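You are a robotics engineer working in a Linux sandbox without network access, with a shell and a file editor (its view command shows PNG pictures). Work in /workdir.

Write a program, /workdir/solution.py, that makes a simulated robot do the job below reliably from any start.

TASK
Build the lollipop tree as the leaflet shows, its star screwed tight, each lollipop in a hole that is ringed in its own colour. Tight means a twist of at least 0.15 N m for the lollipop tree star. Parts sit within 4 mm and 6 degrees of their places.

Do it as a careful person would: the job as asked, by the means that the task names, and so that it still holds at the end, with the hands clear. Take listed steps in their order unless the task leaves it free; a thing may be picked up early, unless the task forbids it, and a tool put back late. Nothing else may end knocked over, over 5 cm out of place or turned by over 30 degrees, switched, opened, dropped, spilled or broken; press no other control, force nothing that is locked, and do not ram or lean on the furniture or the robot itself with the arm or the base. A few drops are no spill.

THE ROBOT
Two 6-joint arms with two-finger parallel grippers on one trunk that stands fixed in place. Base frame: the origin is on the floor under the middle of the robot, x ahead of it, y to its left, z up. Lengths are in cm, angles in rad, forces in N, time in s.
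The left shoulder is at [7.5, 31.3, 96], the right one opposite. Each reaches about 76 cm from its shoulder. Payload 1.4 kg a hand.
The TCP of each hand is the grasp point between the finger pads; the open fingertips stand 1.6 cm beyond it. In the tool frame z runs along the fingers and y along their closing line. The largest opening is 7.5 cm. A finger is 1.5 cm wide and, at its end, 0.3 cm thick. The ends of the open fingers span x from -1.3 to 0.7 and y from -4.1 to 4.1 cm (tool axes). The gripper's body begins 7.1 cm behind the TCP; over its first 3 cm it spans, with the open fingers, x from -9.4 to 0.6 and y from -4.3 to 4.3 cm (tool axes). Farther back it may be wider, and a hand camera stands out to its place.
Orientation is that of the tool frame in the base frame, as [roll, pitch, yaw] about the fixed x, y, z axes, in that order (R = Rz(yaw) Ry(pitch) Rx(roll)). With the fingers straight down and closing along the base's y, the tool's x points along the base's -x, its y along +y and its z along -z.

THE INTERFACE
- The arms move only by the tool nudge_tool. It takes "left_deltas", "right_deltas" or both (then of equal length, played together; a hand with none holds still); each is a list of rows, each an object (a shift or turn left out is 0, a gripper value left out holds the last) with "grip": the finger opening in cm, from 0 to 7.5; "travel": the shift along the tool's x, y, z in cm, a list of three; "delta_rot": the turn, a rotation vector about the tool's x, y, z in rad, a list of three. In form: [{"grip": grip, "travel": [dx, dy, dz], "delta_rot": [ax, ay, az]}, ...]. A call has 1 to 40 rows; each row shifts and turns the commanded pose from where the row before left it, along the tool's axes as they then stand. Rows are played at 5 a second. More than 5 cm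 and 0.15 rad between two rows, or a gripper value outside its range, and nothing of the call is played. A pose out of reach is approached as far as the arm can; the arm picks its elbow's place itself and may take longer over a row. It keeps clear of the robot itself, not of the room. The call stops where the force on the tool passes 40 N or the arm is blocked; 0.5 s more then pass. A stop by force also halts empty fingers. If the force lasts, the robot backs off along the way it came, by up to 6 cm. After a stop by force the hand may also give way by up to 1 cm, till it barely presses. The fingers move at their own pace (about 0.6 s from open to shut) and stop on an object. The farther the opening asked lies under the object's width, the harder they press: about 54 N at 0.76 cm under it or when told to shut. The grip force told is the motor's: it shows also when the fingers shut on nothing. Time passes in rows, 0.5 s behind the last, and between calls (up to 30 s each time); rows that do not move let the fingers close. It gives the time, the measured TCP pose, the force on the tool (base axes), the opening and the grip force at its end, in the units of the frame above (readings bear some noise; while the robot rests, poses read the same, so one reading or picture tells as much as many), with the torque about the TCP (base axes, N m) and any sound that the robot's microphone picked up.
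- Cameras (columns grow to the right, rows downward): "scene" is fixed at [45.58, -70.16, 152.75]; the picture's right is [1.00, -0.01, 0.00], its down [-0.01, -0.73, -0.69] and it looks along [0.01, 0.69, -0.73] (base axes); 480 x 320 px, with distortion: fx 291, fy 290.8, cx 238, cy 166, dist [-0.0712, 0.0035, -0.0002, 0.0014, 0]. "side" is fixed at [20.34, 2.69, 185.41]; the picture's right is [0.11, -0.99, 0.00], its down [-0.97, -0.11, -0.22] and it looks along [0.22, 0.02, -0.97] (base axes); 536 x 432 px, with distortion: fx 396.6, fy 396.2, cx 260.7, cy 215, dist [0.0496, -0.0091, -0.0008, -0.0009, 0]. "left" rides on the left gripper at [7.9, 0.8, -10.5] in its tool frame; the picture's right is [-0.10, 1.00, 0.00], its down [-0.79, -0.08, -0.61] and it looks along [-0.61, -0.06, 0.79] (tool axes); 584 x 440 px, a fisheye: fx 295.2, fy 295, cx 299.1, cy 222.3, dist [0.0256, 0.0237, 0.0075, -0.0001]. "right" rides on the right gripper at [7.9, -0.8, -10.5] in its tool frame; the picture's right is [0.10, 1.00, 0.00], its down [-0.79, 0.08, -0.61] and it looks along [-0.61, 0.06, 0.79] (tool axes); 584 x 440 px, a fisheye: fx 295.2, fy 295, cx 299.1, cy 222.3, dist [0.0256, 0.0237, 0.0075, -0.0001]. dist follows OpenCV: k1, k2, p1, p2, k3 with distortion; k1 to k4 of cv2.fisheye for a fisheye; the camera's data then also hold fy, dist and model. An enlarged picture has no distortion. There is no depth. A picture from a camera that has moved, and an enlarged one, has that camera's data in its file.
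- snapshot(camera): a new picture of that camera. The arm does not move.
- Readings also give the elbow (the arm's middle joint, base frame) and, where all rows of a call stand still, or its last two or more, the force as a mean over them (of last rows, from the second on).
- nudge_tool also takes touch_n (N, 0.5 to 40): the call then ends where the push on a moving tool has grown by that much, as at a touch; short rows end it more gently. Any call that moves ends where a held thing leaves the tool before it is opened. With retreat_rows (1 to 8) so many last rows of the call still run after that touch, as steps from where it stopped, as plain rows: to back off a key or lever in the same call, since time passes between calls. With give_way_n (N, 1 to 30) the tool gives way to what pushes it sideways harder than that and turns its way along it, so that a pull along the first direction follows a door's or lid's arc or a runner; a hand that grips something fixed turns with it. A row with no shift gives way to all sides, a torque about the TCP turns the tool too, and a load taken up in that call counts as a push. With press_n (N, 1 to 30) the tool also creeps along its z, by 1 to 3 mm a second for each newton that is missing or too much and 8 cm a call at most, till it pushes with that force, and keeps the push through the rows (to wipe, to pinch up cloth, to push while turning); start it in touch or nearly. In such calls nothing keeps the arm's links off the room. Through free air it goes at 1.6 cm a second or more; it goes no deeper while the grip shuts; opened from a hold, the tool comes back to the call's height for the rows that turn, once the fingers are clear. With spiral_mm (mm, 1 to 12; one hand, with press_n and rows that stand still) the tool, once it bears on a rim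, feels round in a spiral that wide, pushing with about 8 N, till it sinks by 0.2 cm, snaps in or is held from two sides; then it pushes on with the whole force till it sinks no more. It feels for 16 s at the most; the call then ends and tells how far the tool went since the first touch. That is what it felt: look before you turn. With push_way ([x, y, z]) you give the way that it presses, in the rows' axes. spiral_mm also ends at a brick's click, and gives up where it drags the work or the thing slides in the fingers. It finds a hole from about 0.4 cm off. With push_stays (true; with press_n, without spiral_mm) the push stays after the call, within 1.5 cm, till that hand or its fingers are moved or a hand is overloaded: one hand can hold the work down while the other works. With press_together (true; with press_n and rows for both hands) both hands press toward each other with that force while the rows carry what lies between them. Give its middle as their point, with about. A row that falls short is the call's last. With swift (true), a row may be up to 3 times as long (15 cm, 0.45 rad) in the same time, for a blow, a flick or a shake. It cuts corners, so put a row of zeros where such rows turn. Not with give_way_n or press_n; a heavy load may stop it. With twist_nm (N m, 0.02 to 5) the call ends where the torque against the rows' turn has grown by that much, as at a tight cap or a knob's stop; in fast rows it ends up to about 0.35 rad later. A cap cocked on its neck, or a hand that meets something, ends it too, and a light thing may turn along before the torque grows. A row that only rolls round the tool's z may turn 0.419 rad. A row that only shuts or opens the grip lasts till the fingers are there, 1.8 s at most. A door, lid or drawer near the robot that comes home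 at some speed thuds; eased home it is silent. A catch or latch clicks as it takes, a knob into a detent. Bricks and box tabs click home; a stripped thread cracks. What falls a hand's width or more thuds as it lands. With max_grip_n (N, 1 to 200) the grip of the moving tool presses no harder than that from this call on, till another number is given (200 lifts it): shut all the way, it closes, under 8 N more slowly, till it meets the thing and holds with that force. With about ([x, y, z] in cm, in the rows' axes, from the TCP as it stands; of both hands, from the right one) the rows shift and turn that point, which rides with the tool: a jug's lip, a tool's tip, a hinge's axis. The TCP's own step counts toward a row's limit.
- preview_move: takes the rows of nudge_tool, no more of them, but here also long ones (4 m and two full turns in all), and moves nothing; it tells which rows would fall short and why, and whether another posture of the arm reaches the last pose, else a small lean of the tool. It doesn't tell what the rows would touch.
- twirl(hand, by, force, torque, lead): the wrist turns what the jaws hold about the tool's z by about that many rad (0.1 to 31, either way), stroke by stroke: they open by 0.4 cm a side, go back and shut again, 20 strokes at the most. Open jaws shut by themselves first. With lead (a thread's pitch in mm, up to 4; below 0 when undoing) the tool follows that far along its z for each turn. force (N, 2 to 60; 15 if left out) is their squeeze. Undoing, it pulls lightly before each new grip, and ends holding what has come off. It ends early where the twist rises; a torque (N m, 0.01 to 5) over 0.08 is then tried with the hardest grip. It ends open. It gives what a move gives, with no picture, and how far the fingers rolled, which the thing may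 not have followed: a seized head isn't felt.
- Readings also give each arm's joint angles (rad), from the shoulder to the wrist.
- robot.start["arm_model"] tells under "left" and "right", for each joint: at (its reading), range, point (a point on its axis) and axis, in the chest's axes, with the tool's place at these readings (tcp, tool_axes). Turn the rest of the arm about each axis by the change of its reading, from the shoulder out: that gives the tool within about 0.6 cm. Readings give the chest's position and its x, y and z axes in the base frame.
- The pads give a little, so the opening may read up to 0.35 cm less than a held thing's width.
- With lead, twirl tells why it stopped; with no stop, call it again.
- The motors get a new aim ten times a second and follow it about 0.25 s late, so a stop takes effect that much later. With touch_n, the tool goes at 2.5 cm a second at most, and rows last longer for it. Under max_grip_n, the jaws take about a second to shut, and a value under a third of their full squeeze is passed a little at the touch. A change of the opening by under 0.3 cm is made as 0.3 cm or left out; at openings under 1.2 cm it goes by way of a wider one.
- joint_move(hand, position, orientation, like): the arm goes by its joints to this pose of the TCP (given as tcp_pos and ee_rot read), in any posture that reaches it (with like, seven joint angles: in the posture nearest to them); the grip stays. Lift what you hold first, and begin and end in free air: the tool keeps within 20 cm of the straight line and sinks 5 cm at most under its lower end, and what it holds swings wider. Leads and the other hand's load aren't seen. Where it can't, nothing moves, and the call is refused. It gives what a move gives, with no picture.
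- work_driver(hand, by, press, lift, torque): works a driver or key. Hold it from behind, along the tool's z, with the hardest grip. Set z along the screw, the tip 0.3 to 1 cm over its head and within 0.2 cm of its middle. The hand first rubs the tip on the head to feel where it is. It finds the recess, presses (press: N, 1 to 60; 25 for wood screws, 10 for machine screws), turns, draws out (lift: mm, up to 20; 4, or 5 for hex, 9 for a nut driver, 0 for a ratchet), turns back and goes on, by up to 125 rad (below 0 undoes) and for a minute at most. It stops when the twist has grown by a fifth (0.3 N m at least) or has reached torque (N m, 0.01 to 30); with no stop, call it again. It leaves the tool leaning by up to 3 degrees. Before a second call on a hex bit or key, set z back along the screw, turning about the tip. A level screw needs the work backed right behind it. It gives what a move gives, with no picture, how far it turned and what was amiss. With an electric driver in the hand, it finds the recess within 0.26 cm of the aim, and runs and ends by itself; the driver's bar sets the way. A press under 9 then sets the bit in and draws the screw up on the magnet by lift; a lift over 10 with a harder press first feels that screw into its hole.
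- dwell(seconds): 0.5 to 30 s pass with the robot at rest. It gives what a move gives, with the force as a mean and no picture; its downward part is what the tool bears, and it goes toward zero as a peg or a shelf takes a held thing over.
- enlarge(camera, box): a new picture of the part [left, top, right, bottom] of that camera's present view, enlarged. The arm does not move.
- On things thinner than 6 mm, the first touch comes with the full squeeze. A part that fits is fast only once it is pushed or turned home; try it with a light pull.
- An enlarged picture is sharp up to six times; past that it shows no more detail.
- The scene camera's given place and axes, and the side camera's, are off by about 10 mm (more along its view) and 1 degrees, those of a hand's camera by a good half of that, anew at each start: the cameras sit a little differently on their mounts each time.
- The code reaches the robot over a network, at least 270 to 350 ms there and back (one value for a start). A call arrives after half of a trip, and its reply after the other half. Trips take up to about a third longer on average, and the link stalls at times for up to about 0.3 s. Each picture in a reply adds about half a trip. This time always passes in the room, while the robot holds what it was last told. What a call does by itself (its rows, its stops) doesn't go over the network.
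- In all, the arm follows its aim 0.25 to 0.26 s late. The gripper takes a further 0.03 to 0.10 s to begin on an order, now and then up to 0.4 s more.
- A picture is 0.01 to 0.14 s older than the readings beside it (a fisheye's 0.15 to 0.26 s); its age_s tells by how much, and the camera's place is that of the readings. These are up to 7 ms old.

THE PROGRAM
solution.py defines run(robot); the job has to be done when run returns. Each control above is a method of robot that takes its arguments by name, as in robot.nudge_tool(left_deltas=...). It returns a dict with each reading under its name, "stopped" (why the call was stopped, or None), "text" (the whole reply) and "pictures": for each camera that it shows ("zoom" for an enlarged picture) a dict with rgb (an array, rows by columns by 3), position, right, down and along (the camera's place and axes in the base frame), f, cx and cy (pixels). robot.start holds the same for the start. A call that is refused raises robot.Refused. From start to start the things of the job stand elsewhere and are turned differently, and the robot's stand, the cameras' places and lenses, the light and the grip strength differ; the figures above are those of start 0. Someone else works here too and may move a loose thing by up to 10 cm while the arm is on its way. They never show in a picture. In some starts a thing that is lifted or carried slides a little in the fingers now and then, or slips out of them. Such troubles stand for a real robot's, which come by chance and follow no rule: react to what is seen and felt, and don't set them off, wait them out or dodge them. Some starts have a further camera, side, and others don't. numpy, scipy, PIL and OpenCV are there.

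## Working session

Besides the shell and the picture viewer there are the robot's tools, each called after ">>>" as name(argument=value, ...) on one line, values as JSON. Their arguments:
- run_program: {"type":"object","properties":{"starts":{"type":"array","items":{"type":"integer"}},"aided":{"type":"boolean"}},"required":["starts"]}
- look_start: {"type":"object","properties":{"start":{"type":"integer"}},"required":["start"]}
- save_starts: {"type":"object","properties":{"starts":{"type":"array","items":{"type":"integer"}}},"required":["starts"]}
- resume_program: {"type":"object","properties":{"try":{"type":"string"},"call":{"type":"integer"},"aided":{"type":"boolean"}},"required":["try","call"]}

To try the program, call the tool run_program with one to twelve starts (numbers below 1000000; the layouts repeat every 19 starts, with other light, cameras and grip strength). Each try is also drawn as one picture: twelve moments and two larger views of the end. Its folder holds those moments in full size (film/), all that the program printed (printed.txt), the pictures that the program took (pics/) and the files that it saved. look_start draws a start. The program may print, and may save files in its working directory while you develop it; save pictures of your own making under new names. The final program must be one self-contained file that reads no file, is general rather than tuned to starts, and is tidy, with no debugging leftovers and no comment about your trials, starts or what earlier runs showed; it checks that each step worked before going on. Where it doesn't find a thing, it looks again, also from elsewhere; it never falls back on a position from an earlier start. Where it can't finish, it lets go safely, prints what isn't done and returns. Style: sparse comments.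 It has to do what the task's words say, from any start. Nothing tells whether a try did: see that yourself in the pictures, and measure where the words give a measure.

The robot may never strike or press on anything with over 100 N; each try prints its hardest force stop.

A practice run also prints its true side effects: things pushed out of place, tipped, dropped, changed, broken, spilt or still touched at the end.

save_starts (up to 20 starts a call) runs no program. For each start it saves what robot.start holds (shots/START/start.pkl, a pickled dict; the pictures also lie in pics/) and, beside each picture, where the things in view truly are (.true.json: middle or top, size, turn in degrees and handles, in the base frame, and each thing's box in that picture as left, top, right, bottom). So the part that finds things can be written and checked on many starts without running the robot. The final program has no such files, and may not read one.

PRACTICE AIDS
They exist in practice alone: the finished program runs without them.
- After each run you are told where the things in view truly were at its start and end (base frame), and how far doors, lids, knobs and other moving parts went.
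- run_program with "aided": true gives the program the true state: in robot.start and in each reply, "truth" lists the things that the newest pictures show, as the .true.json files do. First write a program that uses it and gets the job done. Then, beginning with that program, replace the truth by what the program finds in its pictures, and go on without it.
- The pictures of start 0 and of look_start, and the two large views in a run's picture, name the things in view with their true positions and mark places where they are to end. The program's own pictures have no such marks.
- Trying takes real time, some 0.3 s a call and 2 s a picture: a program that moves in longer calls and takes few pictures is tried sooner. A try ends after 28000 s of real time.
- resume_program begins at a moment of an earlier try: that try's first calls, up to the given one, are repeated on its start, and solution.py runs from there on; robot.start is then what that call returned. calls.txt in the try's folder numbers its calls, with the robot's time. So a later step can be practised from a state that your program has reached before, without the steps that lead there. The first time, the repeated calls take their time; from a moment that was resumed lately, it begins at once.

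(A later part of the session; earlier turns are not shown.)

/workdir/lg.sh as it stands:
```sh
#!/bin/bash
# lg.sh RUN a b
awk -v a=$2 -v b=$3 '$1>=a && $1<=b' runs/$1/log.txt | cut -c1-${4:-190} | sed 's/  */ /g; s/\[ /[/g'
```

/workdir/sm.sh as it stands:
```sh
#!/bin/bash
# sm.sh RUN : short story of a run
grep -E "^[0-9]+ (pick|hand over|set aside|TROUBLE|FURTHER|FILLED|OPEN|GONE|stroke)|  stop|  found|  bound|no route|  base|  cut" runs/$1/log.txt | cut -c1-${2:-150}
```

```bash
cd /workdir; ./sm.sh 049_start6 120 | tail -30; echo ------; ./sm.sh 049_start16 120 | sed -n 8,50p
```

```text
201    no route left [-0.05  0.75  1.38  1.02  0.7   1.5 ] [ 0.35 -0.45  1.95  1.2   0.    0.  ] [ 3. -1.]
201    no route right [-0.34 -0.45  1.96  1.19 -0.   -0.  ] [ 0.44  0.54  1.67  1.22 -0.2  -0.14] [-1.  3.]
201    no route left [-0.05  0.75  1.38  1.02  0.7   1.5 ] [ 0.35 -0.45  1.95  1.2   0.    0.  ] [ 3. -1.]
201    no route right [-0.34 -0.45  1.96  1.19 -0.   -0.  ] [ 0.54  0.43  1.65  1.15 -0.49 -0.08] [-1.  3.]
203    no route right [-0.34 -0.45  1.96  1.19 -0.   -0.  ] [0.17 0.36 1.68 0.98 0.18 0.53] [-1.  3.]
203    no route right [-0.34 -0.45  1.96  1.19 -0.   -0.  ] [ 0.26  0.33  1.83  0.92 -0.    0.23] [-1.  3.]
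203    no route right [-0.34 -0.45  1.96  1.19 -0.   -0.  ] [ 0.81 -0.12  2.49  0.36 -0.52 -1.35] [-1.  3.]
203    no route right [-0.34 -0.45  1.96  1.19 -0.   -0.  ] [ 0.57  0.35  1.56  1.21 -0.25 -0.69] [-1.  3.]
203 OPEN star [ 0.    0.   14.35] 339.0
203    no route left [ 0.34 -0.44  1.94  1.2   0.01  0.01] [ 0.51  0.39  1.87  1.08 -0.61 -0.6 ] [-1.  3.]
224    no route left [-0.36  0.63  1.5   1.4   0.07  0.06] [ 0.35 -0.45  1.95  1.2   0.    0.  ] [ 2.93 -1.  ]
224    no route left [-0.36  0.63  1.5   1.4   0.07  0.06] [ 0.35 -0.45  1.95  1.2   0.    0.  ] [ 2.93 -1.  ]
224    no route right [-0.34 -0.45  1.96  1.19 -0.   -0.  ] [0.42 0.67 1.33 1.41 0.11 0.47] [-1.  3.]
224    no route left [-0.36  0.63  1.5   1.4   0.07  0.06] [ 0.35 -0.45  1.95  1.2   0.    0.  ] [ 2.93 -1.  ]
224    no route right [-0.34 -0.45  1.96  1.19 -0.   -0.  ] [ 0.51  0.71  1.41  1.36 -0.27 -0.57] [-1.  3.]
224    no route left [-0.36  0.63  1.5   1.4   0.07  0.06] [ 0.35 -0.45  1.95  1.2   0.    0.  ] [ 2.93 -1.  ]
224    no route right [-0.34 -0.45  1.96  1.19 -0.   -0.  ] [0.22 0.54 1.63 1.12 0.4  0.89] [-1.  3.]
224    no route left [-0.36  0.63  1.5   1.4   0.07  0.06] [ 0.35 -0.45  1.95  1.2   0.    0.  ] [ 2.93 -1.  ]
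224    no route right [-0.34 -0.45  1.96  1.19 -0.   -0.  ] [-0.12  0.45  1.86  1.15  0.33  1.09] [-1.  3.]
224    no route left [-0.36  0.63  1.5   1.4   0.07  0.06] [ 0.35 -0.45  1.95  1.2   0.    0.  ] [ 2.93 -1.  ]
224    no route right [-0.34 -0.45  1.96  1.19 -0.   -0.  ] [-0.1   0.51  1.76  1.16  0.59  1.31] [-1.    2.28]
224    no route left [-0.36  0.63  1.5   1.4   0.07  0.06] [ 0.35 -0.45  1.95  1.2   0.    0.  ] [ 2.93 -1.  ]
224    no route right [-0.34 -0.45  1.96  1.19 -0.   -0.  ] [0.07 0.22 1.96 0.87 0.12 0.62] [-1.  3.]
224    no route left [-0.36  0.63  1.5   1.4   0.07  0.06] [ 0.35 -0.45  1.95  1.2   0.    0.  ] [ 2.93 -1.  ]
224    no route right [-0.34 -0.45  1.96  1.19 -0.   -0.  ] [-0.1  -0.07  2.42  0.33  0.67  1.43] [-1.  3.]
224    no route left [-0.36  0.63  1.5   1.4   0.07  0.06] [ 0.35 -0.45  1.95  1.2   0.    0.  ] [ 2.93 -1.  ]
224    no route right [-0.34 -0.45  1.96  1.19 -0.   -0.  ] [ 0.59  0.48  1.92  1.01 -0.46 -0.96] [-1.    2.31]
224 OPEN star [ 0.    0.   14.35] 380.7
224    no route left [-0.36  0.63  1.5   1.4   0.07  0.06] [ 0.35 -0.45  1.95  1.2   0.    0.  ] [ 2.93 -1.  ]
224    no route left [-0.36  0.63  1.5   1.4   0.07  0.06] [ 0.35 -0.45  1.95  1.2   0.    0.  ] [ 2.93 -1.  ]
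------
140 pick tier 1.19 left hub [33.13 31.64 75.53] axis in tool [-0.34  0.   -0.94] 4.9 239.0
140    no route right [-0.18  0.08  1.84  1.41  0.07 -1.66] [-0.35 -0.45  1.95  1.2   0.    0.  ] [ 3. -1.]
151    no route right [-0.18  0.08  1.84  1.41  0.07 -1.66] [-0.35 -0.45  1.95  1.2   0.    0.  ] [ 3. -1.]
167 FILLED tier [ 0.    0.   10.75] 281.2
167 pick bead 2.42 left side [ 33.   -15.73  75.49] axis in tool [-0.34  0.   -0.94] 4.4 281.2
167    no route right [-0.18  0.08  1.84  1.41  0.07 -1.66] [-0.35 -0.45  1.95  1.2   0.    0.  ] [ 3. -1.]
180    no route right [-0.18  0.08  1.84  1.41  0.07 -1.66] [-0.35 -0.45  1.95  1.2   0.    0.  ] [ 3. -1.]
191 FILLED bead [ 0.    0.   14.35] 318.1
191 pick star 6.71 right hub [ 49.84 -39.88  77.11] axis in tool [ 0.97  0.   -0.26] 4.25 318.1
205 hand over star to left plate axis in tool [-0.87  0.   -0.5 ] [ 46.71 -18.69  89.72] 341.8
221    no route right [ 0.29  0.72  1.    1.37  0.02 -0.35] [-0.35 -0.45  1.95  1.2   0.    0.  ] [ 2.55 -1.  ]
221    no route right [ 0.29  0.72  1.    1.37  0.02 -0.35] [-0.35 -0.45  1.95  1.2   0.    0.  ] [ 2.55 -1.  ]
234    no route right [ 0.29  0.72  1.    1.37  0.02 -0.35] [-0.35 -0.45  1.95  1.2   0.    0.  ] [ 3. -1.]
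237 stroke left 6 [ 0.17 -0.07 13.84] 396.8
248 stroke right 13 [ 0.05  0.04 13.83] 416.7
257    no route right [ 0.98  0.69  0.94  1.32 -0.8   1.3 ] [-0.35 -0.45  1.95  1.2   0.    0.  ] [ 2.95 -1.  ]
261 TROUBLE Trouble('the left arm finds no way')
261 pick star 0.94 left plate [43.64  2.38 91.52] axis in tool [-0.87  0.   -0.5 ] 2.72 433.4
261    no route right [ 0.98  0.69  0.94  1.32 -0.8   1.3 ] [-0.35 -0.45  1.95  1.2   0.    0.  ] [ 2.95 -1.  ]
265 pick star 4.13 left hub [43.64  2.38 91.52] axis in tool [-0.97  0.   -0.26] 4.25 433.4
265    no route right [ 0.98  0.69  0.94  1.32 -0.8   1.3 ] [-0.35 -0.45  1.95  1.2   0.    0.  ] [ 2.95 -1.  ]
265    no route right [ 0.98  0.69  0.94  1.32 -0.8   1.3 ] [-0.35 -0.45  1.95  1.2   0.    0.  ] [ 2.95 -1.  ]
265    no route left [ 0.35 -0.45  1.95  1.2  -0.    0.  ] [-0.95  0.05  2.49 -0.58  0.73 -0.35] [-1.   -1.12]
265 pick star 5.57 left plate [43.64  2.38 91.52] axis in tool [-0.5   0.   -0.87] 2.72 433.4
265    no route right [ 0.98  0.69  0.94  1.32 -0.8   1.3 ] [-0.35 -0.45  1.95  1.2   0.    0.  ] [ 2.95 -1.  ]
269 pick star 5.91 left hub [43.64  2.38 91.52] axis in tool [-0.87  0.   -0.5 ] 4.25 433.4
269    no route right [ 0.98  0.69  0.94  1.32 -0.8   1.3 ] [-0.35 -0.45  1.95  1.2   0.    0.  ] [ 2.95 -1.  ]
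273 TROUBLE Trouble('the star was missed')
273 pick star 7.85 left hub [43.64  2.38 91.52] axis in tool [ 0.97  0.   -0.26] 4.25 433.4
273    no route right [ 0.98  0.69  0.94  1.32 -0.8   1.3 ] [-0.35 -0.45  1.95  1.2   0.    0.  ] [ 2.95 -1.  ]
284 hand over star to right plate axis in tool [-0.87  0.   -0.5 ] [33.67 22.71 87.77] 473.1
284    no route right [ 0.98  0.69  0.94  1.32 -0.8   1.3 ] [-0.35 -0.45  1.95  1.2   0.    0.  ] [ 0.54 -1.  ]
310 TROUBLE Shifted('the tree is not where it was')
310    no route right [ 0.44  0.68  1.09  1.11  1.03 -1.26] [-0.35 -0.45  1.95  1.2   0.    0.  ] [ 1.84 -1.  ]
324    base [0.09 0.   0.09] [ 0.03  0.02 -0.13] 21
329 TROUBLE Shifted('the tree is not where it was')
329    no route right [ 0.45  0.64  1.14  1.05  1.01 -1.22] [-0.35 -0.45  1.95  1.2   0.    0.  ] [ 2. -1.]
343    base [-0.09 -0.1   0.06] [ 0.09 -0.04 -0.47] 23
348 TROUBLE Shifted('the tree is not where it was')
348    no route right [ 0.45  0.67  1.1   1.1   1.01 -1.26] [-0.35 -0.45  1.95  1.2   0.    0.  ] [ 1.89 -1.  ]
362    base [ 0.11  0.04 -0.01] [-0.08 -0.04  0.47] 21
367 TROUBLE Shifted('the tree is not where it was')
367    no route right [ 0.46  0.56  1.28  0.87  0.96 -1.06] [-0.35 -0.45  1.95  1.2   0.    0.  ] [ 1.93 -1.  ]
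```

```bash
cd /workdir; ./lg.sh 049_start1 990 1060 170 | head -70
```

```text
990 trace [0.14 -0.03 -1.75] tip [-0.09 -0.02 -1.61] tilt [0.72 3.55 -0.23] F [2.9 1.8 1.5]
990 release 0 1.6 [-1.45 -0.43 -0.08 -0.68] closing [-0.05 -1. 0.01] ball [0.38 0.01 5.77] axis [3.59 0.46]
993 tree [0.01 0.08 0.08] [0.12 0.21 0.35] q 0.7
993 ball [0.68 -0.14 5.8 ] from [0.37 0.05 5.74] q 0.87
993 LEAN purple lollipop [0.68 -0.14 5.8 ] truth ([36.0, 1.6, 80.0], 6, -31.0) 1647.1
993 FILLED purple [-7.12 -5.17 0. ] 1647.1
993 OPEN red [-8.8 0. 0. ] 1647.1
993 pick red lollipop 18.79 left ball [67.66 20.15 75.65] axis in tool [0.64 0. -0.77] 3.42 1647.1
998 evidence 0.24 0.66
998 spot red lollipop [0.1 0.02 0.17] [-0. -0. -0.] q 0.4
1000 evidence 0.12 0.49
1000 spot red lollipop [-0. 0.01 0.04] [-0. 0. -0.] q 0.4
1007 take left ball off [-0.03 0.03 -0.08] [-0.27 -0.31 0.58]
1008 width 2.52 2.62 52.2
1010 evidence 1.93 9.69
1011 evidence 4.68 75.62
1011 hold red lollipop [0.11 0.07 0.4 ] [0.08 0.96 -0.25] moved [0.27 0.07 -0.53] 75.62 q 0.82
1011 setting 1000.02 1000.0 least 0.55
1011 hand over red lollipop to right stick axis in tool [0.87 0. 0.5 ] [40.6 -7.4 86.32] 1673.7
1013 stop left stopped in row 15 (left hand): the force on the tool passed its limit at 40 N (the readings are from after the stop); the commanded pose is [50.75 -0.5
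1016 evidence 3.03 8.12
1016 hold red lollipop [0.1 0.18 0.45] [-0.02 0.94 -0.35] moved [-0.01 0.11 0.05] 8.12 q 0.48
1020 evidence 3.21 78.76
1020 spot red lollipop [-0.02 -0.61 -0.26] [-0. 0. 0.] q 0.4
1022 evidence 1.14 38.91
1023 evidence 2.66 37.14
1023 spot red lollipop [-0.07 0.12 -0.04] [-0. -0. 0.] q 0.4
1027 take right stick off [0.03 -0.05 0. ] [0.1 0.04 0.24]
1028 width 0.0 0.38 36.0
1030 TROUBLE Trouble('the red lollipop was not passed on')
1030 setting 1000.02 1000.0 least 0.55
1030 hand over red lollipop to right stick axis in tool [0.97 0. 0.26] [32.29 -14.03 87.3 ] 1708.4
1035 evidence -1.65 14.7
1036 evidence 0.87 52.24
1036 hold red lollipop [0.11 0.15 0.46] [-0.02 0.94 -0.35] moved [0.01 -0.03 0.01] 0.0 q 0.4
1039 evidence -2.8 5.85
1039 spot red lollipop [-0.22 -0.51 -0.32] [-0. -0. 0.] q 0.4
1041 evidence -3.41 3.17
1041 spot red lollipop [-0. -0. -0.03] [0. 0. 0.] q 0.4
1044 take right stick off [0.07 0.09 0.01] [-0.16 -0.07 -0.01]
1045 width 0.0 0.38 40.0
1047 TROUBLE Trouble('the red lollipop was not passed on')
1047 setting 1000.02 1000.0 least 0.55
1047 hand over red lollipop to right stick axis in tool [0.97 0. 0.26] [36.26 -16.55 84.44] 1737.8
1052 evidence 1.59 7.72
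1053 evidence 2.25 11.19
1053 hold red lollipop [0.09 0.15 0.47] [-0.02 0.94 -0.35] moved [-0.02 -0. 0.01] 0.0 q 0.4
1056 evidence 3.7 128.82
1056 spot red lollipop [0.16 -0.58 -0.22] [0. 0. 0.] q 0.4
1058 evidence 2.45 128.94
1058 spot red lollipop [0.02 -0.01 -0.02] [-0. 0. -0.] q 0.4
1060 take right stick off [0.01 -0.05 0.04] [-0.15 -0.01 0.15]
```

```bash
cd /workdir; cat sh.py; ls runs/049_start1/dbg | grep jpg | awk '$0>="0990" && $0<="1110"' | tr '\n' ' '; python sh.py 049_start1 998-1023 400 4
```

```text
import sys,glob,cv2,numpy as np
# sh.py run spec [size] [cols]   spec = a-b[:tag] or list a,b,c
r=glob.glob(f'runs/{sys.argv[1]}')[0];n=int(sys.argv[3]) if len(sys.argv)>3 else 400;c=int(sys.argv[4]) if len(sys.argv)>4 else 4
spec,_,tag=sys.argv[2].partition(':')
def want(f):
    k=int(f.split('/')[-1][:4])
    return tag in f.split('/')[-1] and any(int(s.split('-')[0])<=k<=int(s.split('-')[-1]) for s in spec.split(','))
I=[cv2.resize(cv2.imread(f),(n,n),interpolation=cv2.INTER_AREA) for f in sorted(glob.glob(r+'/dbg/*.jpg')) if want(f)]
c=min(c,len(I));I+=[I[0]*0]*(-len(I)%c);cv2.imwrite('a.png',np.vstack([np.hstack(I[k:k+c]) for k in range(0,len(I),c)]))
0993_ball.jpg 0998_spot.jpg 1000_spot.jpg 1011_hold.jpg 1016_hold.jpg 1020_spot.jpg 1023_spot.jpg 1036_hold.jpg 1039_spot.jpg 1041_spot.jpg 1053_hold.jpg 1056_spot.jpg 1058_spot.jpg 1069_hold.jpg 1073_spot.jpg 1075_spot.jpg 1086_hold.jpg 1089_spot.jpg 1091_spot.jpg 1106_hold.jpg 
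```

View /workdir/a.png

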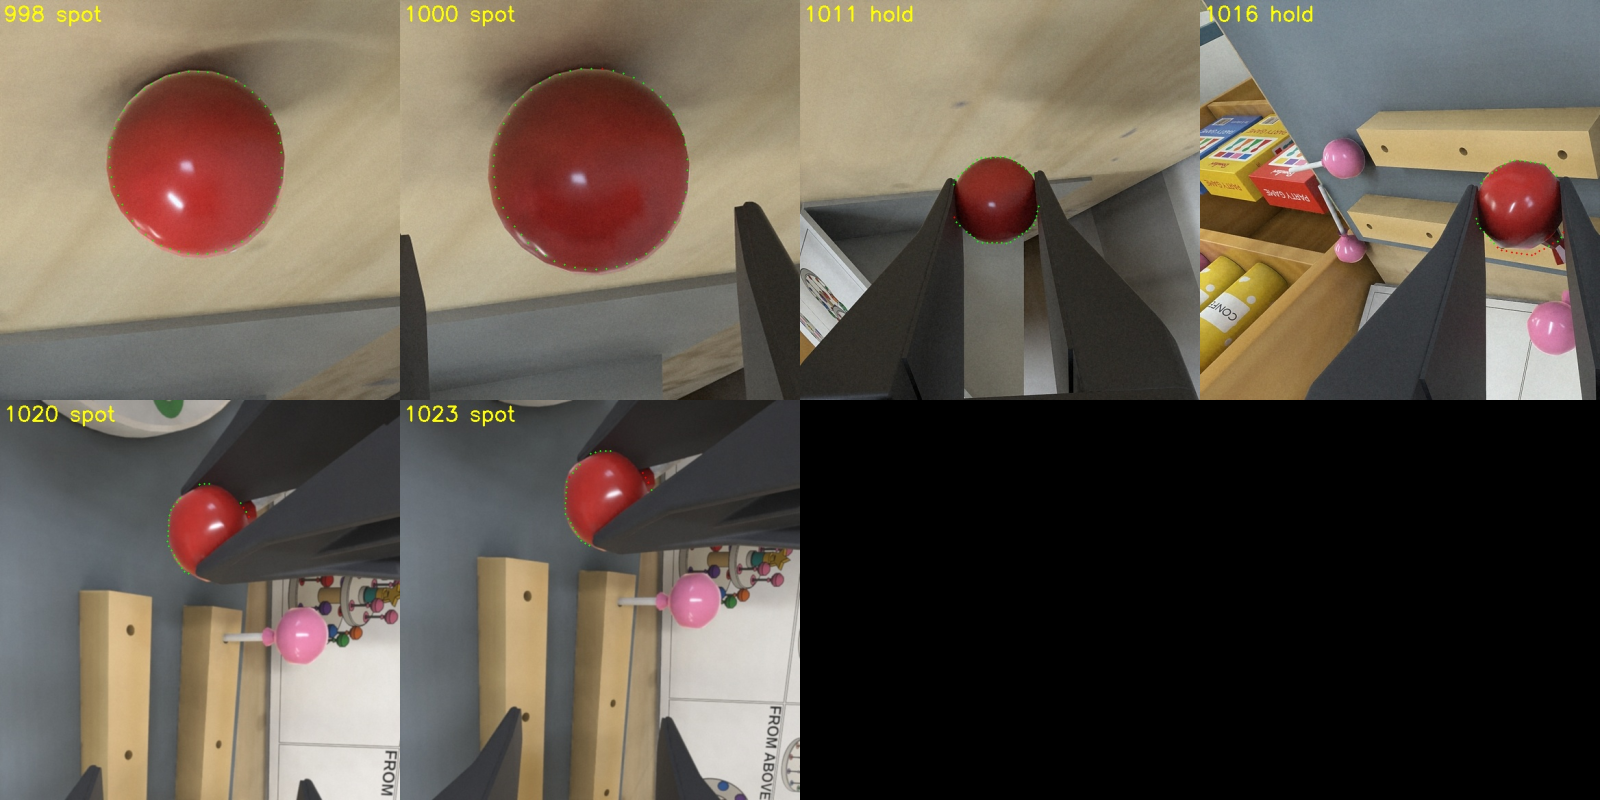

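```bash
cd /workdir; cat dev/p2b.py
```

```text
# ---------------------------------------------------------------- the parts' shapes

def plate(corners, half):
    return np.array([[x, y, z] for x, z in corners for y in (-half, half)])


def square(side, z0, z1):
    return brick([-side / 2, side / 2], [-side / 2, side / 2], [z0, z1])


def star_pieces(middle=3.26, reach=2.28, notch=1.08, half=0.56):
    rim = [(r * np.sin(k * PI / 5), middle + r * np.cos(k * PI / 5)) for k in range(10) for r in [notch if k % 2 else reach]]
    return [plate([rim[k - 1], rim[k], rim[k + 1], (0, middle)], half) for k in range(0, 10, 2)]


def ring_pieces(holes, colours):
    return [(colour, hole + circle(32, 1.05)) for hole, colour in zip(holes, colours)]


BALL, STICK, NECK, TIP = 1.35, 0.19, 2.15, 7.4
BALL_SPREAD = [0.3] * 3 + [1e-3] * 3
PEG, SQUARE, BODY, SHAFT, ROD = 1.6, 1.38, 7.75, 10.75, 14.35
DISC, HUB, BEAD = 1.85, 3.05, 2.6
TIER_HOLES = circle(4, 4.6, DISC, PI / 4)
GLOBE = np.vstack([circle(36, 1.39 * np.cos(a), 1.4 * np.sin(a)) for a in np.linspace(-PI / 2, PI / 2, 6)])
SHAPES = {
    'lollipop': [(None, GLOBE), ('', tube(0.43, -NECK, -1.2, 12))],
    'trunk': [('wood', square(SQUARE, -PEG, 0)), ('wood', tube(1.5, 0, BODY)), ('wood', square(SQUARE, BODY, SHAFT)),
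              ('steel', tube(0.3, SHAFT, ROD, 12))],
    'tier': ring_pieces(TIER_HOLES, ['pink'] * 4),
    'bead': [('teal', tube(1.4, 0, BEAD))],
    'star': [('yellow', tube(1.4, 0, 1.5)), ('yellow', tube(0.85, 1.5, 2.5))] + [('yellow', p) for p in star_pieces()],
}


def silhouette(view, pieces, T):
    """Points on a shape's outline in its own frame, the outward direction there in the picture, and their pieces."""
    M = inv(frame(at(view.T), at(T) - at(view.T))) @ T
    flatten = lambda points: (lambda c: c[:, :2] / c[:, 2:] * M[2, 3])(carry(M, points))
    loops = []
    for _, points in pieces:
        order = cv2.convexHull(flatten(points).astype(np.float32), returnPoints=False)[:, 0]
        loops.append(points[np.r_[order, order[0]]])
    rims = [flatten(loop) for loop in loops]
    found = []
    for k, (loop, rim) in enumerate(zip(loops, rims)):
        way = np.r_[0, np.cumsum(norm(np.diff(rim, axis=0)))]
        marks = np.arange(0.05, way[-1] - 0.05, max(0.15, way[-1] / 100))
        here, ahead = (np.stack([np.interp(s, way, c) for c in loop.T], 1) for s in (marks, marks + 0.01))
        free = np.full(len(here), pieces[k][0] != '')
        for other in rims[:k] + rims[k + 1:]:
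            out = unit(np.diff(other, axis=0)) @ [[0, -1], [1, 0]]
            free &= ((flatten(here)[:, None] - other[:-1]) * out).sum(-1).max(1) > 0.06
        found.append((here[free], ahead[free], np.full(free.sum(), k)))
    here, ahead, piece = map(np.concatenate, zip(*found))
    return here, unit(view.project(carry(T, ahead)) - view.project(carry(T, here))) @ [[0, -1], [1, 0]], piece


def edges(view, pieces, T, reach):
    """For each outline point that can be seen, the nearest fitting edge within reach cm and how sure it is."""
    points, normal, piece = silhouette(view, pieces, T)
    px = view.project(carry(T, points))
    scale = view.f[0] / norm(carry(T, points) - at(view.T))
    half = int(np.clip(2 * reach * np.median(scale), 4, 80))
    steps = np.arange(-half - 4, half + 5) / 2
    line = px[:, None] + normal[:, None] * steps[:, None]
    rgb, tone = view.sample(view.smooth, line, 1.0), view.sample(view.tone, line, -9.0)
    odd = np.zeros(tone.shape[:2])
    for k in set(piece):
        odd[piece == k] = unlike(tone[piece == k], pieces[k][0], 1.0)
    slope = norm(rgb[:, 6:-2] - rgb[:, 2:-6]) / (norm(rgb).mean(1, keepdims=True) + 40)
    inner, outer = odd[:, :-8], odd[:, 8:]
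    dark = view.sample(unhidden(view), line) < 0.5
    peak = slope >= ndimage.maximum_filter1d(slope, 3, axis=1)
    peak[:, [0, -1]] = False
    fits = peak * np.tanh(slope / 0.12) * np.exp(-(inner / 3) ** 4) * np.clip(0.35 + (outer - inner) / 2, 0, 1) * ~dark[:, 8:]
    row, best = np.arange(len(px)), np.argmax(fits * np.exp(-0.5 * (steps[4:-4] * 2 / half) ** 2), 1).clip(1, 2 * half - 1)
    a, b, c = (slope[row, best + k] for k in (-1, 0, 1))
    shift = steps[4:-4][best] + np.clip((a - c) / (4 * (a - 2 * b + c) - 1e-9), -0.25, 0.25)
    shown = ~dark[:, half] & ~dark[:, half + 8] | (fits[row, best] > 0.3)
    return [v[shown] for v in (points, normal / scale[:, None], px + normal * shift[:, None], fits[row, best])]


def fit(views, pieces, T, spread, reaches=(0.7, 0.6, 0.45, 0.35, 0.25, 0.15, 0.1), pivot=np.eye(4)):
    """The pose near T whose outline suits the views, and the share of the outline that lies on edges.

    spread is the doubt about T along and about the axes of the pivot, a frame fixed in the shape."""
    start, back = T @ pivot, inv(pivot)
    x = np.zeros(6 + 2 * len(views))
    sway = np.r_[spread, np.full(2 * len(views), 0.04)]
    for reach in reaches:
        sets = [edges(view, pieces, T, reach) for view in views]
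        sure = np.concatenate([s[3] for s in sets])
        if not len(sure):
            return T, 0.0

        def miss(x):
            M = start @ twist(x) @ back
            return np.concatenate([((v.project(carry(M, p)) - px) * n).sum(1) + unit(n) @ x[6 + 2 * k:8 + 2 * k]
                                   for k, (v, (p, n, px, _)) in enumerate(zip(views, sets))])

        r = miss(x)
        J = np.stack([(miss(x + d) - r) / 1e-4 for d in np.eye(len(x)) * 1e-4], 1)
        step = np.zeros(len(x))
        for width in (reach, reach / 2, reach / 3, reach / 4):
            weight = sure / (1 + ((r + J @ step) / width) ** 2) ** 2 / (0.05 + reach / 3) ** 2
            step = -np.linalg.solve(J.T * weight @ J + np.diag(sway ** -2), J.T * weight @ r + x / sway ** 2)
        x += step
        T = start @ twist(x) @ back
    return T, float(np.sum((sure > 0.25) & (np.abs(r + J @ step) < 0.08)) / (len(sure) + 5))


def stick_evidence(view, colour, ball, ways, fine):
    """For each direction from the ball, how much the view speaks for a stick that runs and, if fine, ends there."""
    eye = at(view.T)
    across = unit(np.cross(ways, ball - eye))[:, None]
    length = norm(np.cross(ways, unit(ball + 5 * ways - eye)))

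    def look(along, offsets):
        points = ball + ways[:, None] * along[..., None]
        px = view.project(points)
        rays = unit(points - eye)
        beside = norm(np.cross(ball - eye, rays)) > BALL + 0.2
        px = px[:, :, None] + (view.project(points + STICK * across) - px)[:, :, None] * np.array(offsets)[:, None]
        seen = view.sample(unhidden(view), px).min(-1) * (beside | (norm(points - eye) < norm(ball - eye) - 1.5))
        return view.sample(view.smooth, px, 1.0), view.sample(view.tone, px, -9.0), seen, beside

    def contrast(a, b):
        return np.tanh((norm(a - b) / (norm(a + b) / 2 + 60) / 0.07) ** 2)

    rgb, tone, seen, _ = look(np.linspace(NECK + 0.4, TIP - 0.25, 14), [-1.4, -0.7, 0, 0.7, 1.4])
    white = np.exp(-(norm(tone[..., 1:4, :2]).mean(-1) / 0.33) ** 4) * np.clip(tone[..., 1:4, 2].mean(-1) * 3 + 4, 0, 1)
    left, right = contrast(rgb[..., 0, :], rgb[..., 1, :]), contrast(rgb[..., 3, :], rgb[..., 4, :])
    sides = white * (0.25 * (left + right) + 0.5 * np.sqrt(left * right))
    score = 9 * np.sqrt(length) * (seen * (sides - 0.3)).mean(1)
    _, tone, seen, beside = look(np.array([NECK - 0.15]), [-1.2, 0, 1.2])
    score += (seen * beside)[:, 0] * (3 * np.exp(-(unlike(tone, colour, 1.0) / 3.5) ** 4).mean((1, 2)) - 2)
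    if fine:
        bulge = 0.85 * STICK * np.sqrt(1 - length ** 2)
        rgb, _, seen, _ = look(TIP + (bulge[:, None] + np.arange(0.05, -0.9, -0.1)) / np.maximum(length, 0.2)[:, None], [-0.3, 0.3])
        change = contrast(rgb[:, 1:], rgb[:, :-1]).mean(-1) * seen[:, 1:] * seen[:, :-1]
        score += 1.5 * change[:, 0] - 1.5 * change[:, 2:].max(1) + norm(rgb[:, 0] - rgb[:, 1]).mean(-1) / 300 * seen[:, 0]
    return score


def aim_stick(views, pieces, T, sway):
    """A lollipop's pose with the stick turned to suit the views, and the evidence for it; sway is the doubt about its direction."""
    expected, evidence = -axis(T), 0.0

    def best(azimuths, slopes, fine):
        E = frame(0 * Z, at(T) - at(views[-1].T), -axis(T))
        azimuth, slope = grid(azimuths, angle(axis(E), -axis(T)) + slopes)
        ways = np.c_[np.sin(slope) * np.cos(azimuth), np.sin(slope) * np.sin(azimuth), np.cos(slope)] @ E[:3, :3].T
        score = np.mean([stick_evidence(view, pieces[0][0], at(T), ways, fine) for view in views], 0)
        k = np.argmax(score - np.log1p((angle(ways, expected) / sway) ** 2))
        return frame(at(T), -ways[k], axis(T, 0)), score[k]

    for wide in 0.45, PI:
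        if evidence < 3:
            T, evidence = best(np.arange(-wide, wide, 0.012), np.arange(-wide, wide, 0.09 + wide / 30), False)
    for _ in range(2):
        T, _ = best(np.arange(-0.03, 0.031, 0.005), np.arange(-0.2, 0.2, 0.004), True)
        T, _ = fit(views, pieces, T, BALL_SPREAD, (0.15, 0.1, 0.08))
    return best(np.arange(-0.03, 0.031, 0.003), np.arange(-0.05, 0.05, 0.002), True)


def locate(views, thing, guesses, spread, pivot, sway=0):
    """The pose near one of the guesses that suits the views best, and how well the last view shows it."""
    T, quality = max((fit(views, thing.pieces, T, spread, pivot=pivot) for T in guesses), key=lambda result: result[1])
    if len(views) > 1:
        quality = fit(views[-1:], thing.pieces, T, [0.05] * 3 + [1e-3] * 3, (0.1,))[1]
    if thing.kind == 'lollipop' and sway and quality > 0.2:
        aimed, evidence = aim_stick(views, thing.pieces, T, sway)
        swing = angle(axis(aimed), axis(T))
        sure = evidence > (3 if swing < 0.3 else 4.5)
        T = aimed if sure or evidence > 1.5 and swing < 0.1 else T
        LOG('      evidence', evidence, np.degrees(swing))  #D
        quality = quality if sure else min(quality, 0.4)
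    return T, quality
```

```bash
cd /workdir; ./sm.sh 049_start1 110 | sed -n '14,200p' | grep -v stroke | sed 's/axis in tool/ax/; s/  */ /g; s/lollipop//'
```

```text
455 FILLED star [ 0. 0. 14.35] 776.4
471 base [-0.01 -0.02 0.07] [-0.11 -0.39 -0.22] 27
471 pick red  9.77 left stick [47.08 39.52 76.62] ax [ 1. 0. -0.] 1.98 800.3
486 hand over red  to right ball ax [-0.38 0.64 -0.66] [33.15 29.41 85.43] 827.9
520 FILLED red [8.8 0. 0. ] 880.9
520 pick red  3.1 right ball [52.68 6.44 83.46] ax [-0.38 0.64 -0.66] 4.22 880.9
537 pick purple  7.51 right stick [ 39.2 -35.4 76.43] ax [ 1. 0. -0.] 1.98 903.0
550 hand over purple  to left ball ax [-0.17 -0.26 -0.95] [ 32.11 -11.57 83.21] 923.1
584 FILLED purple [7.12 5.17 0. ] 984.9
584 pick orange  2.1 right ball [ 51.52 -17.07 82.62] ax [-0.15 0.5 -0.85] 4.22 984.9
613 FILLED orange [ 7.12 -5.17 0. ] 1029.9
613 pick blue  11.48 left ball [39.32 22.56 76.53] ax [-0.85 -0.5 0.15] 4.22 1029.9
627 hand over blue  to right stick ax [ 1. 0. -0.] [ 38.21 -15.87 94.87] 1051.3
645 hand over blue  to left ball ax [-0.15 -0.5 -0.85] [32.74 -5.57 84.32] 1083.6
675 FILLED blue [2.72 8.37 0. ] 1134.6
675 pick blue  1.2 left ball [45.64 16.29 83.39] ax [-0.17 0. -0.98] 4.22 1134.6
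691 pick green  1.92 right ball [ 44.17 -23.57 82.58] ax [-0. 0.26 -0.97] 4.22 1155.1
716 FILLED green [ 2.72 -8.37 0. ] 1191.8
716 pick green  2.6 right ball [ 51.57 -29.11 82.6 ] ax [-0.13 -0.64 -0.75] 4.22 1191.8
746 FILLED green [-2.72 8.37 0. ] 1241.1
746 pick blue  13.96 left ball [34.21 51.45 75.61] ax [-0.94 0. 0.34] 4.22 1241.1
761 hand over blue  to right stick ax [0.87 0. 0.5 ] [33.36 25.23 83.09] 1266.9
782 hand over blue  to left ball ax [-0. 0.26 -0.97] [32.52 -3.61 83.67] 1303.3
817 TROUBLE Lost('the blue  got lost')
831 found blue  [38.65 -1. 78.74] [-0.26 0.86 0.44]
831 pick blue  3.57 right ball [38.65 -1. 78.74] ax [-0.38 -0.64 -0.66] 4.22 1386.0
859 FILLED blue [-2.72 -8.37 0. ] 1434.0
859 pick orange  8.33 left stick [42.64 41.92 76.58] ax [ 1. 0. -0.] 1.18 1434.0
874 hand over orange  to right ball ax [-0.15 -0.5 -0.85] [39.88 29.52 84.38] 1459.5
898 TROUBLE Trouble('the orange  has turned in the hand')
910 FILLED orange [-7.12 5.17 0. ] 1517.6
910 pick orange  1.32 left ball [35.32 12.19 83.33] ax [-0.34 0. -0.94] 4.22 1517.6
929 pick purple  7.01 left stick [38.19 48.86 76.56] ax [ 1. 0. -0.] 1.98 1545.1
941 hand over purple  to right ball ax [-0.34 0. -0.94] [35.64 26.66 86.26] 1560.9
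967 TROUBLE Trouble('the purple  has turned in the hand')
980 TROUBLE Trouble('the purple  has turned in the hand')
993 FILLED purple [-7.12 -5.17 0. ] 1647.1
993 OPEN red [-8.8 0. 0. ] 1647.1
993 pick red  18.79 left ball [67.66 20.15 75.65] ax [ 0.64 0. -0.77] 3.42 1647.1
1011 hand over red  to right stick ax [0.87 0. 0.5 ] [40.6 -7.4 86.32] 1673.7
1013 stop left stopped in row 15 (left hand): the force on the tool passed its limit at 40 N (the readings 
1030 TROUBLE Trouble('the red  was not passed on')
1030 hand over red  to right stick ax [0.97 0. 0.26] [ 32.29 -14.03 87.3 ] 1708.4
1047 TROUBLE Trouble('the red  was not passed on')
1047 hand over red  to right stick ax [0.97 0. 0.26] [ 36.26 -16.55 84.44] 1737.8
1063 TROUBLE Trouble('the red  was not passed on')
1063 hand over red  to right stick ax [ 1. 0. -0.] [ 43.33 -12.36 87. ] 1767.8
1080 TROUBLE Trouble('the red  was not passed on')
1080 hand over red  to right stick ax [0.97 0. 0.26] [39.09 23.65 86.2 ] 1797.6
1100 TROUBLE Trouble('the red  was not passed on')
1100 hand over red  to right stick ax [ 0.97 0. -0.26] [ 31.84 -11.01 85.18] 1837.5
1106 TROUBLE Trouble('the right arm finds no way')
1106 set aside red  [ 36.64 -22.17 76.73] [0.18 0.97 0.14] 1.48
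1111 OPEN red [-8.8 0. 0. ] 1864.4
1125 pick red  4.73 right ball [ 36.67 -22.25 76.94] ax [-0.49 -0.64 -0.59] 4.22 1887.6
1138 hand over red  to left stick ax [-0.97 0. 0.26] [ 31.86 -14.79 91.11] 1929.8
1158 TROUBLE Lost('the red  got lost')
1160 set aside red  [30.52 -6.3 79.78] [ 0.08 -0.81 0.58] 19.02
1165 FURTHER Lost('the red  got lost')
1165 pick red  2.03 right ball [30.41 -6.23 80.02] ax [-0. -0.26 -0.97] 4.22 1982.6
1171 TROUBLE Lost('the red  got lost')
1183 found red  [30.5 -7.28 76.69] [ 0.05 -0.8 -0.6 ]
1183 pick red  5.78 right stick [30.5 -7.28 76.69] ax [ 1. 0. -0.] 1.98 2006.7
1195 hand over red  to left ball ax [-0.15 0.5 -0.85] [34.59 -9.48 83.81] 2026.7
1227 FILLED red [-8.8 0. 0. ] 2080.0
1241 pick pink  2.22 left ball [ 51.08 -11.11 82.7 ] ax [-0.15 -0.5 -0.85] 4.22 2101.4
1268 FILLED pink [3.25 3.25 9.6 ] 2168.5
1268 pick pink  7.54 right stick [ 45.86 -29.07 76.52] ax [ 1. 0. -0.] 1.98 2168.5
1281 hand over pink  to left ball ax [-0. 0.26 -0.97] [ 37.25 -16.2 86.59] 2187.5
1311 FILLED pink [ 3.25 -3.25 9.6 ] 2234.5
1311 pick pink  7.59 left ball [46.14 49.29 76.62] ax [-0.49 0.64 -0.59] 3.42 2234.5
1350 FILLED pink [-3.25 3.25 9.6 ] 2307.1
1350 pick pink  13.47 right stick [ 57.11 -36.57 75.66] ax [-0.87 0. 0.5 ] 1.18 2307.1
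1355 pick pink  14.65 right stick [ 57.17 -37.02 75.53] ax [-0.87 0. 0.5 ] 1.18 2316.1
1369 hand over pink  to left ball ax [-0.17 0.26 -0.95] [33.46 16.02 88.16] 2331.4
1401 FILLED pink [-3.25 -3.25 9.6 ] 2388.1
1415 pick pink  1.8 left ball [45.48 10.48 93.13] ax [-0.34 0. -0.94] 4.22 2410.2
1432 pick pink  1.84 right ball [46.38 3.17 93.14] ax [-0.15 0.5 -0.85] 4.22 2465.5
1449 pick pink  1.52 left ball [39.93 9.49 93.09] ax [-0.34 0. -0.94] 4.22 2492.4
1488 pick pink  1.74 left ball [39.91 4.93 93.1 ] ax [-0. 0.26 -0.97] 4.22 2557.1
```

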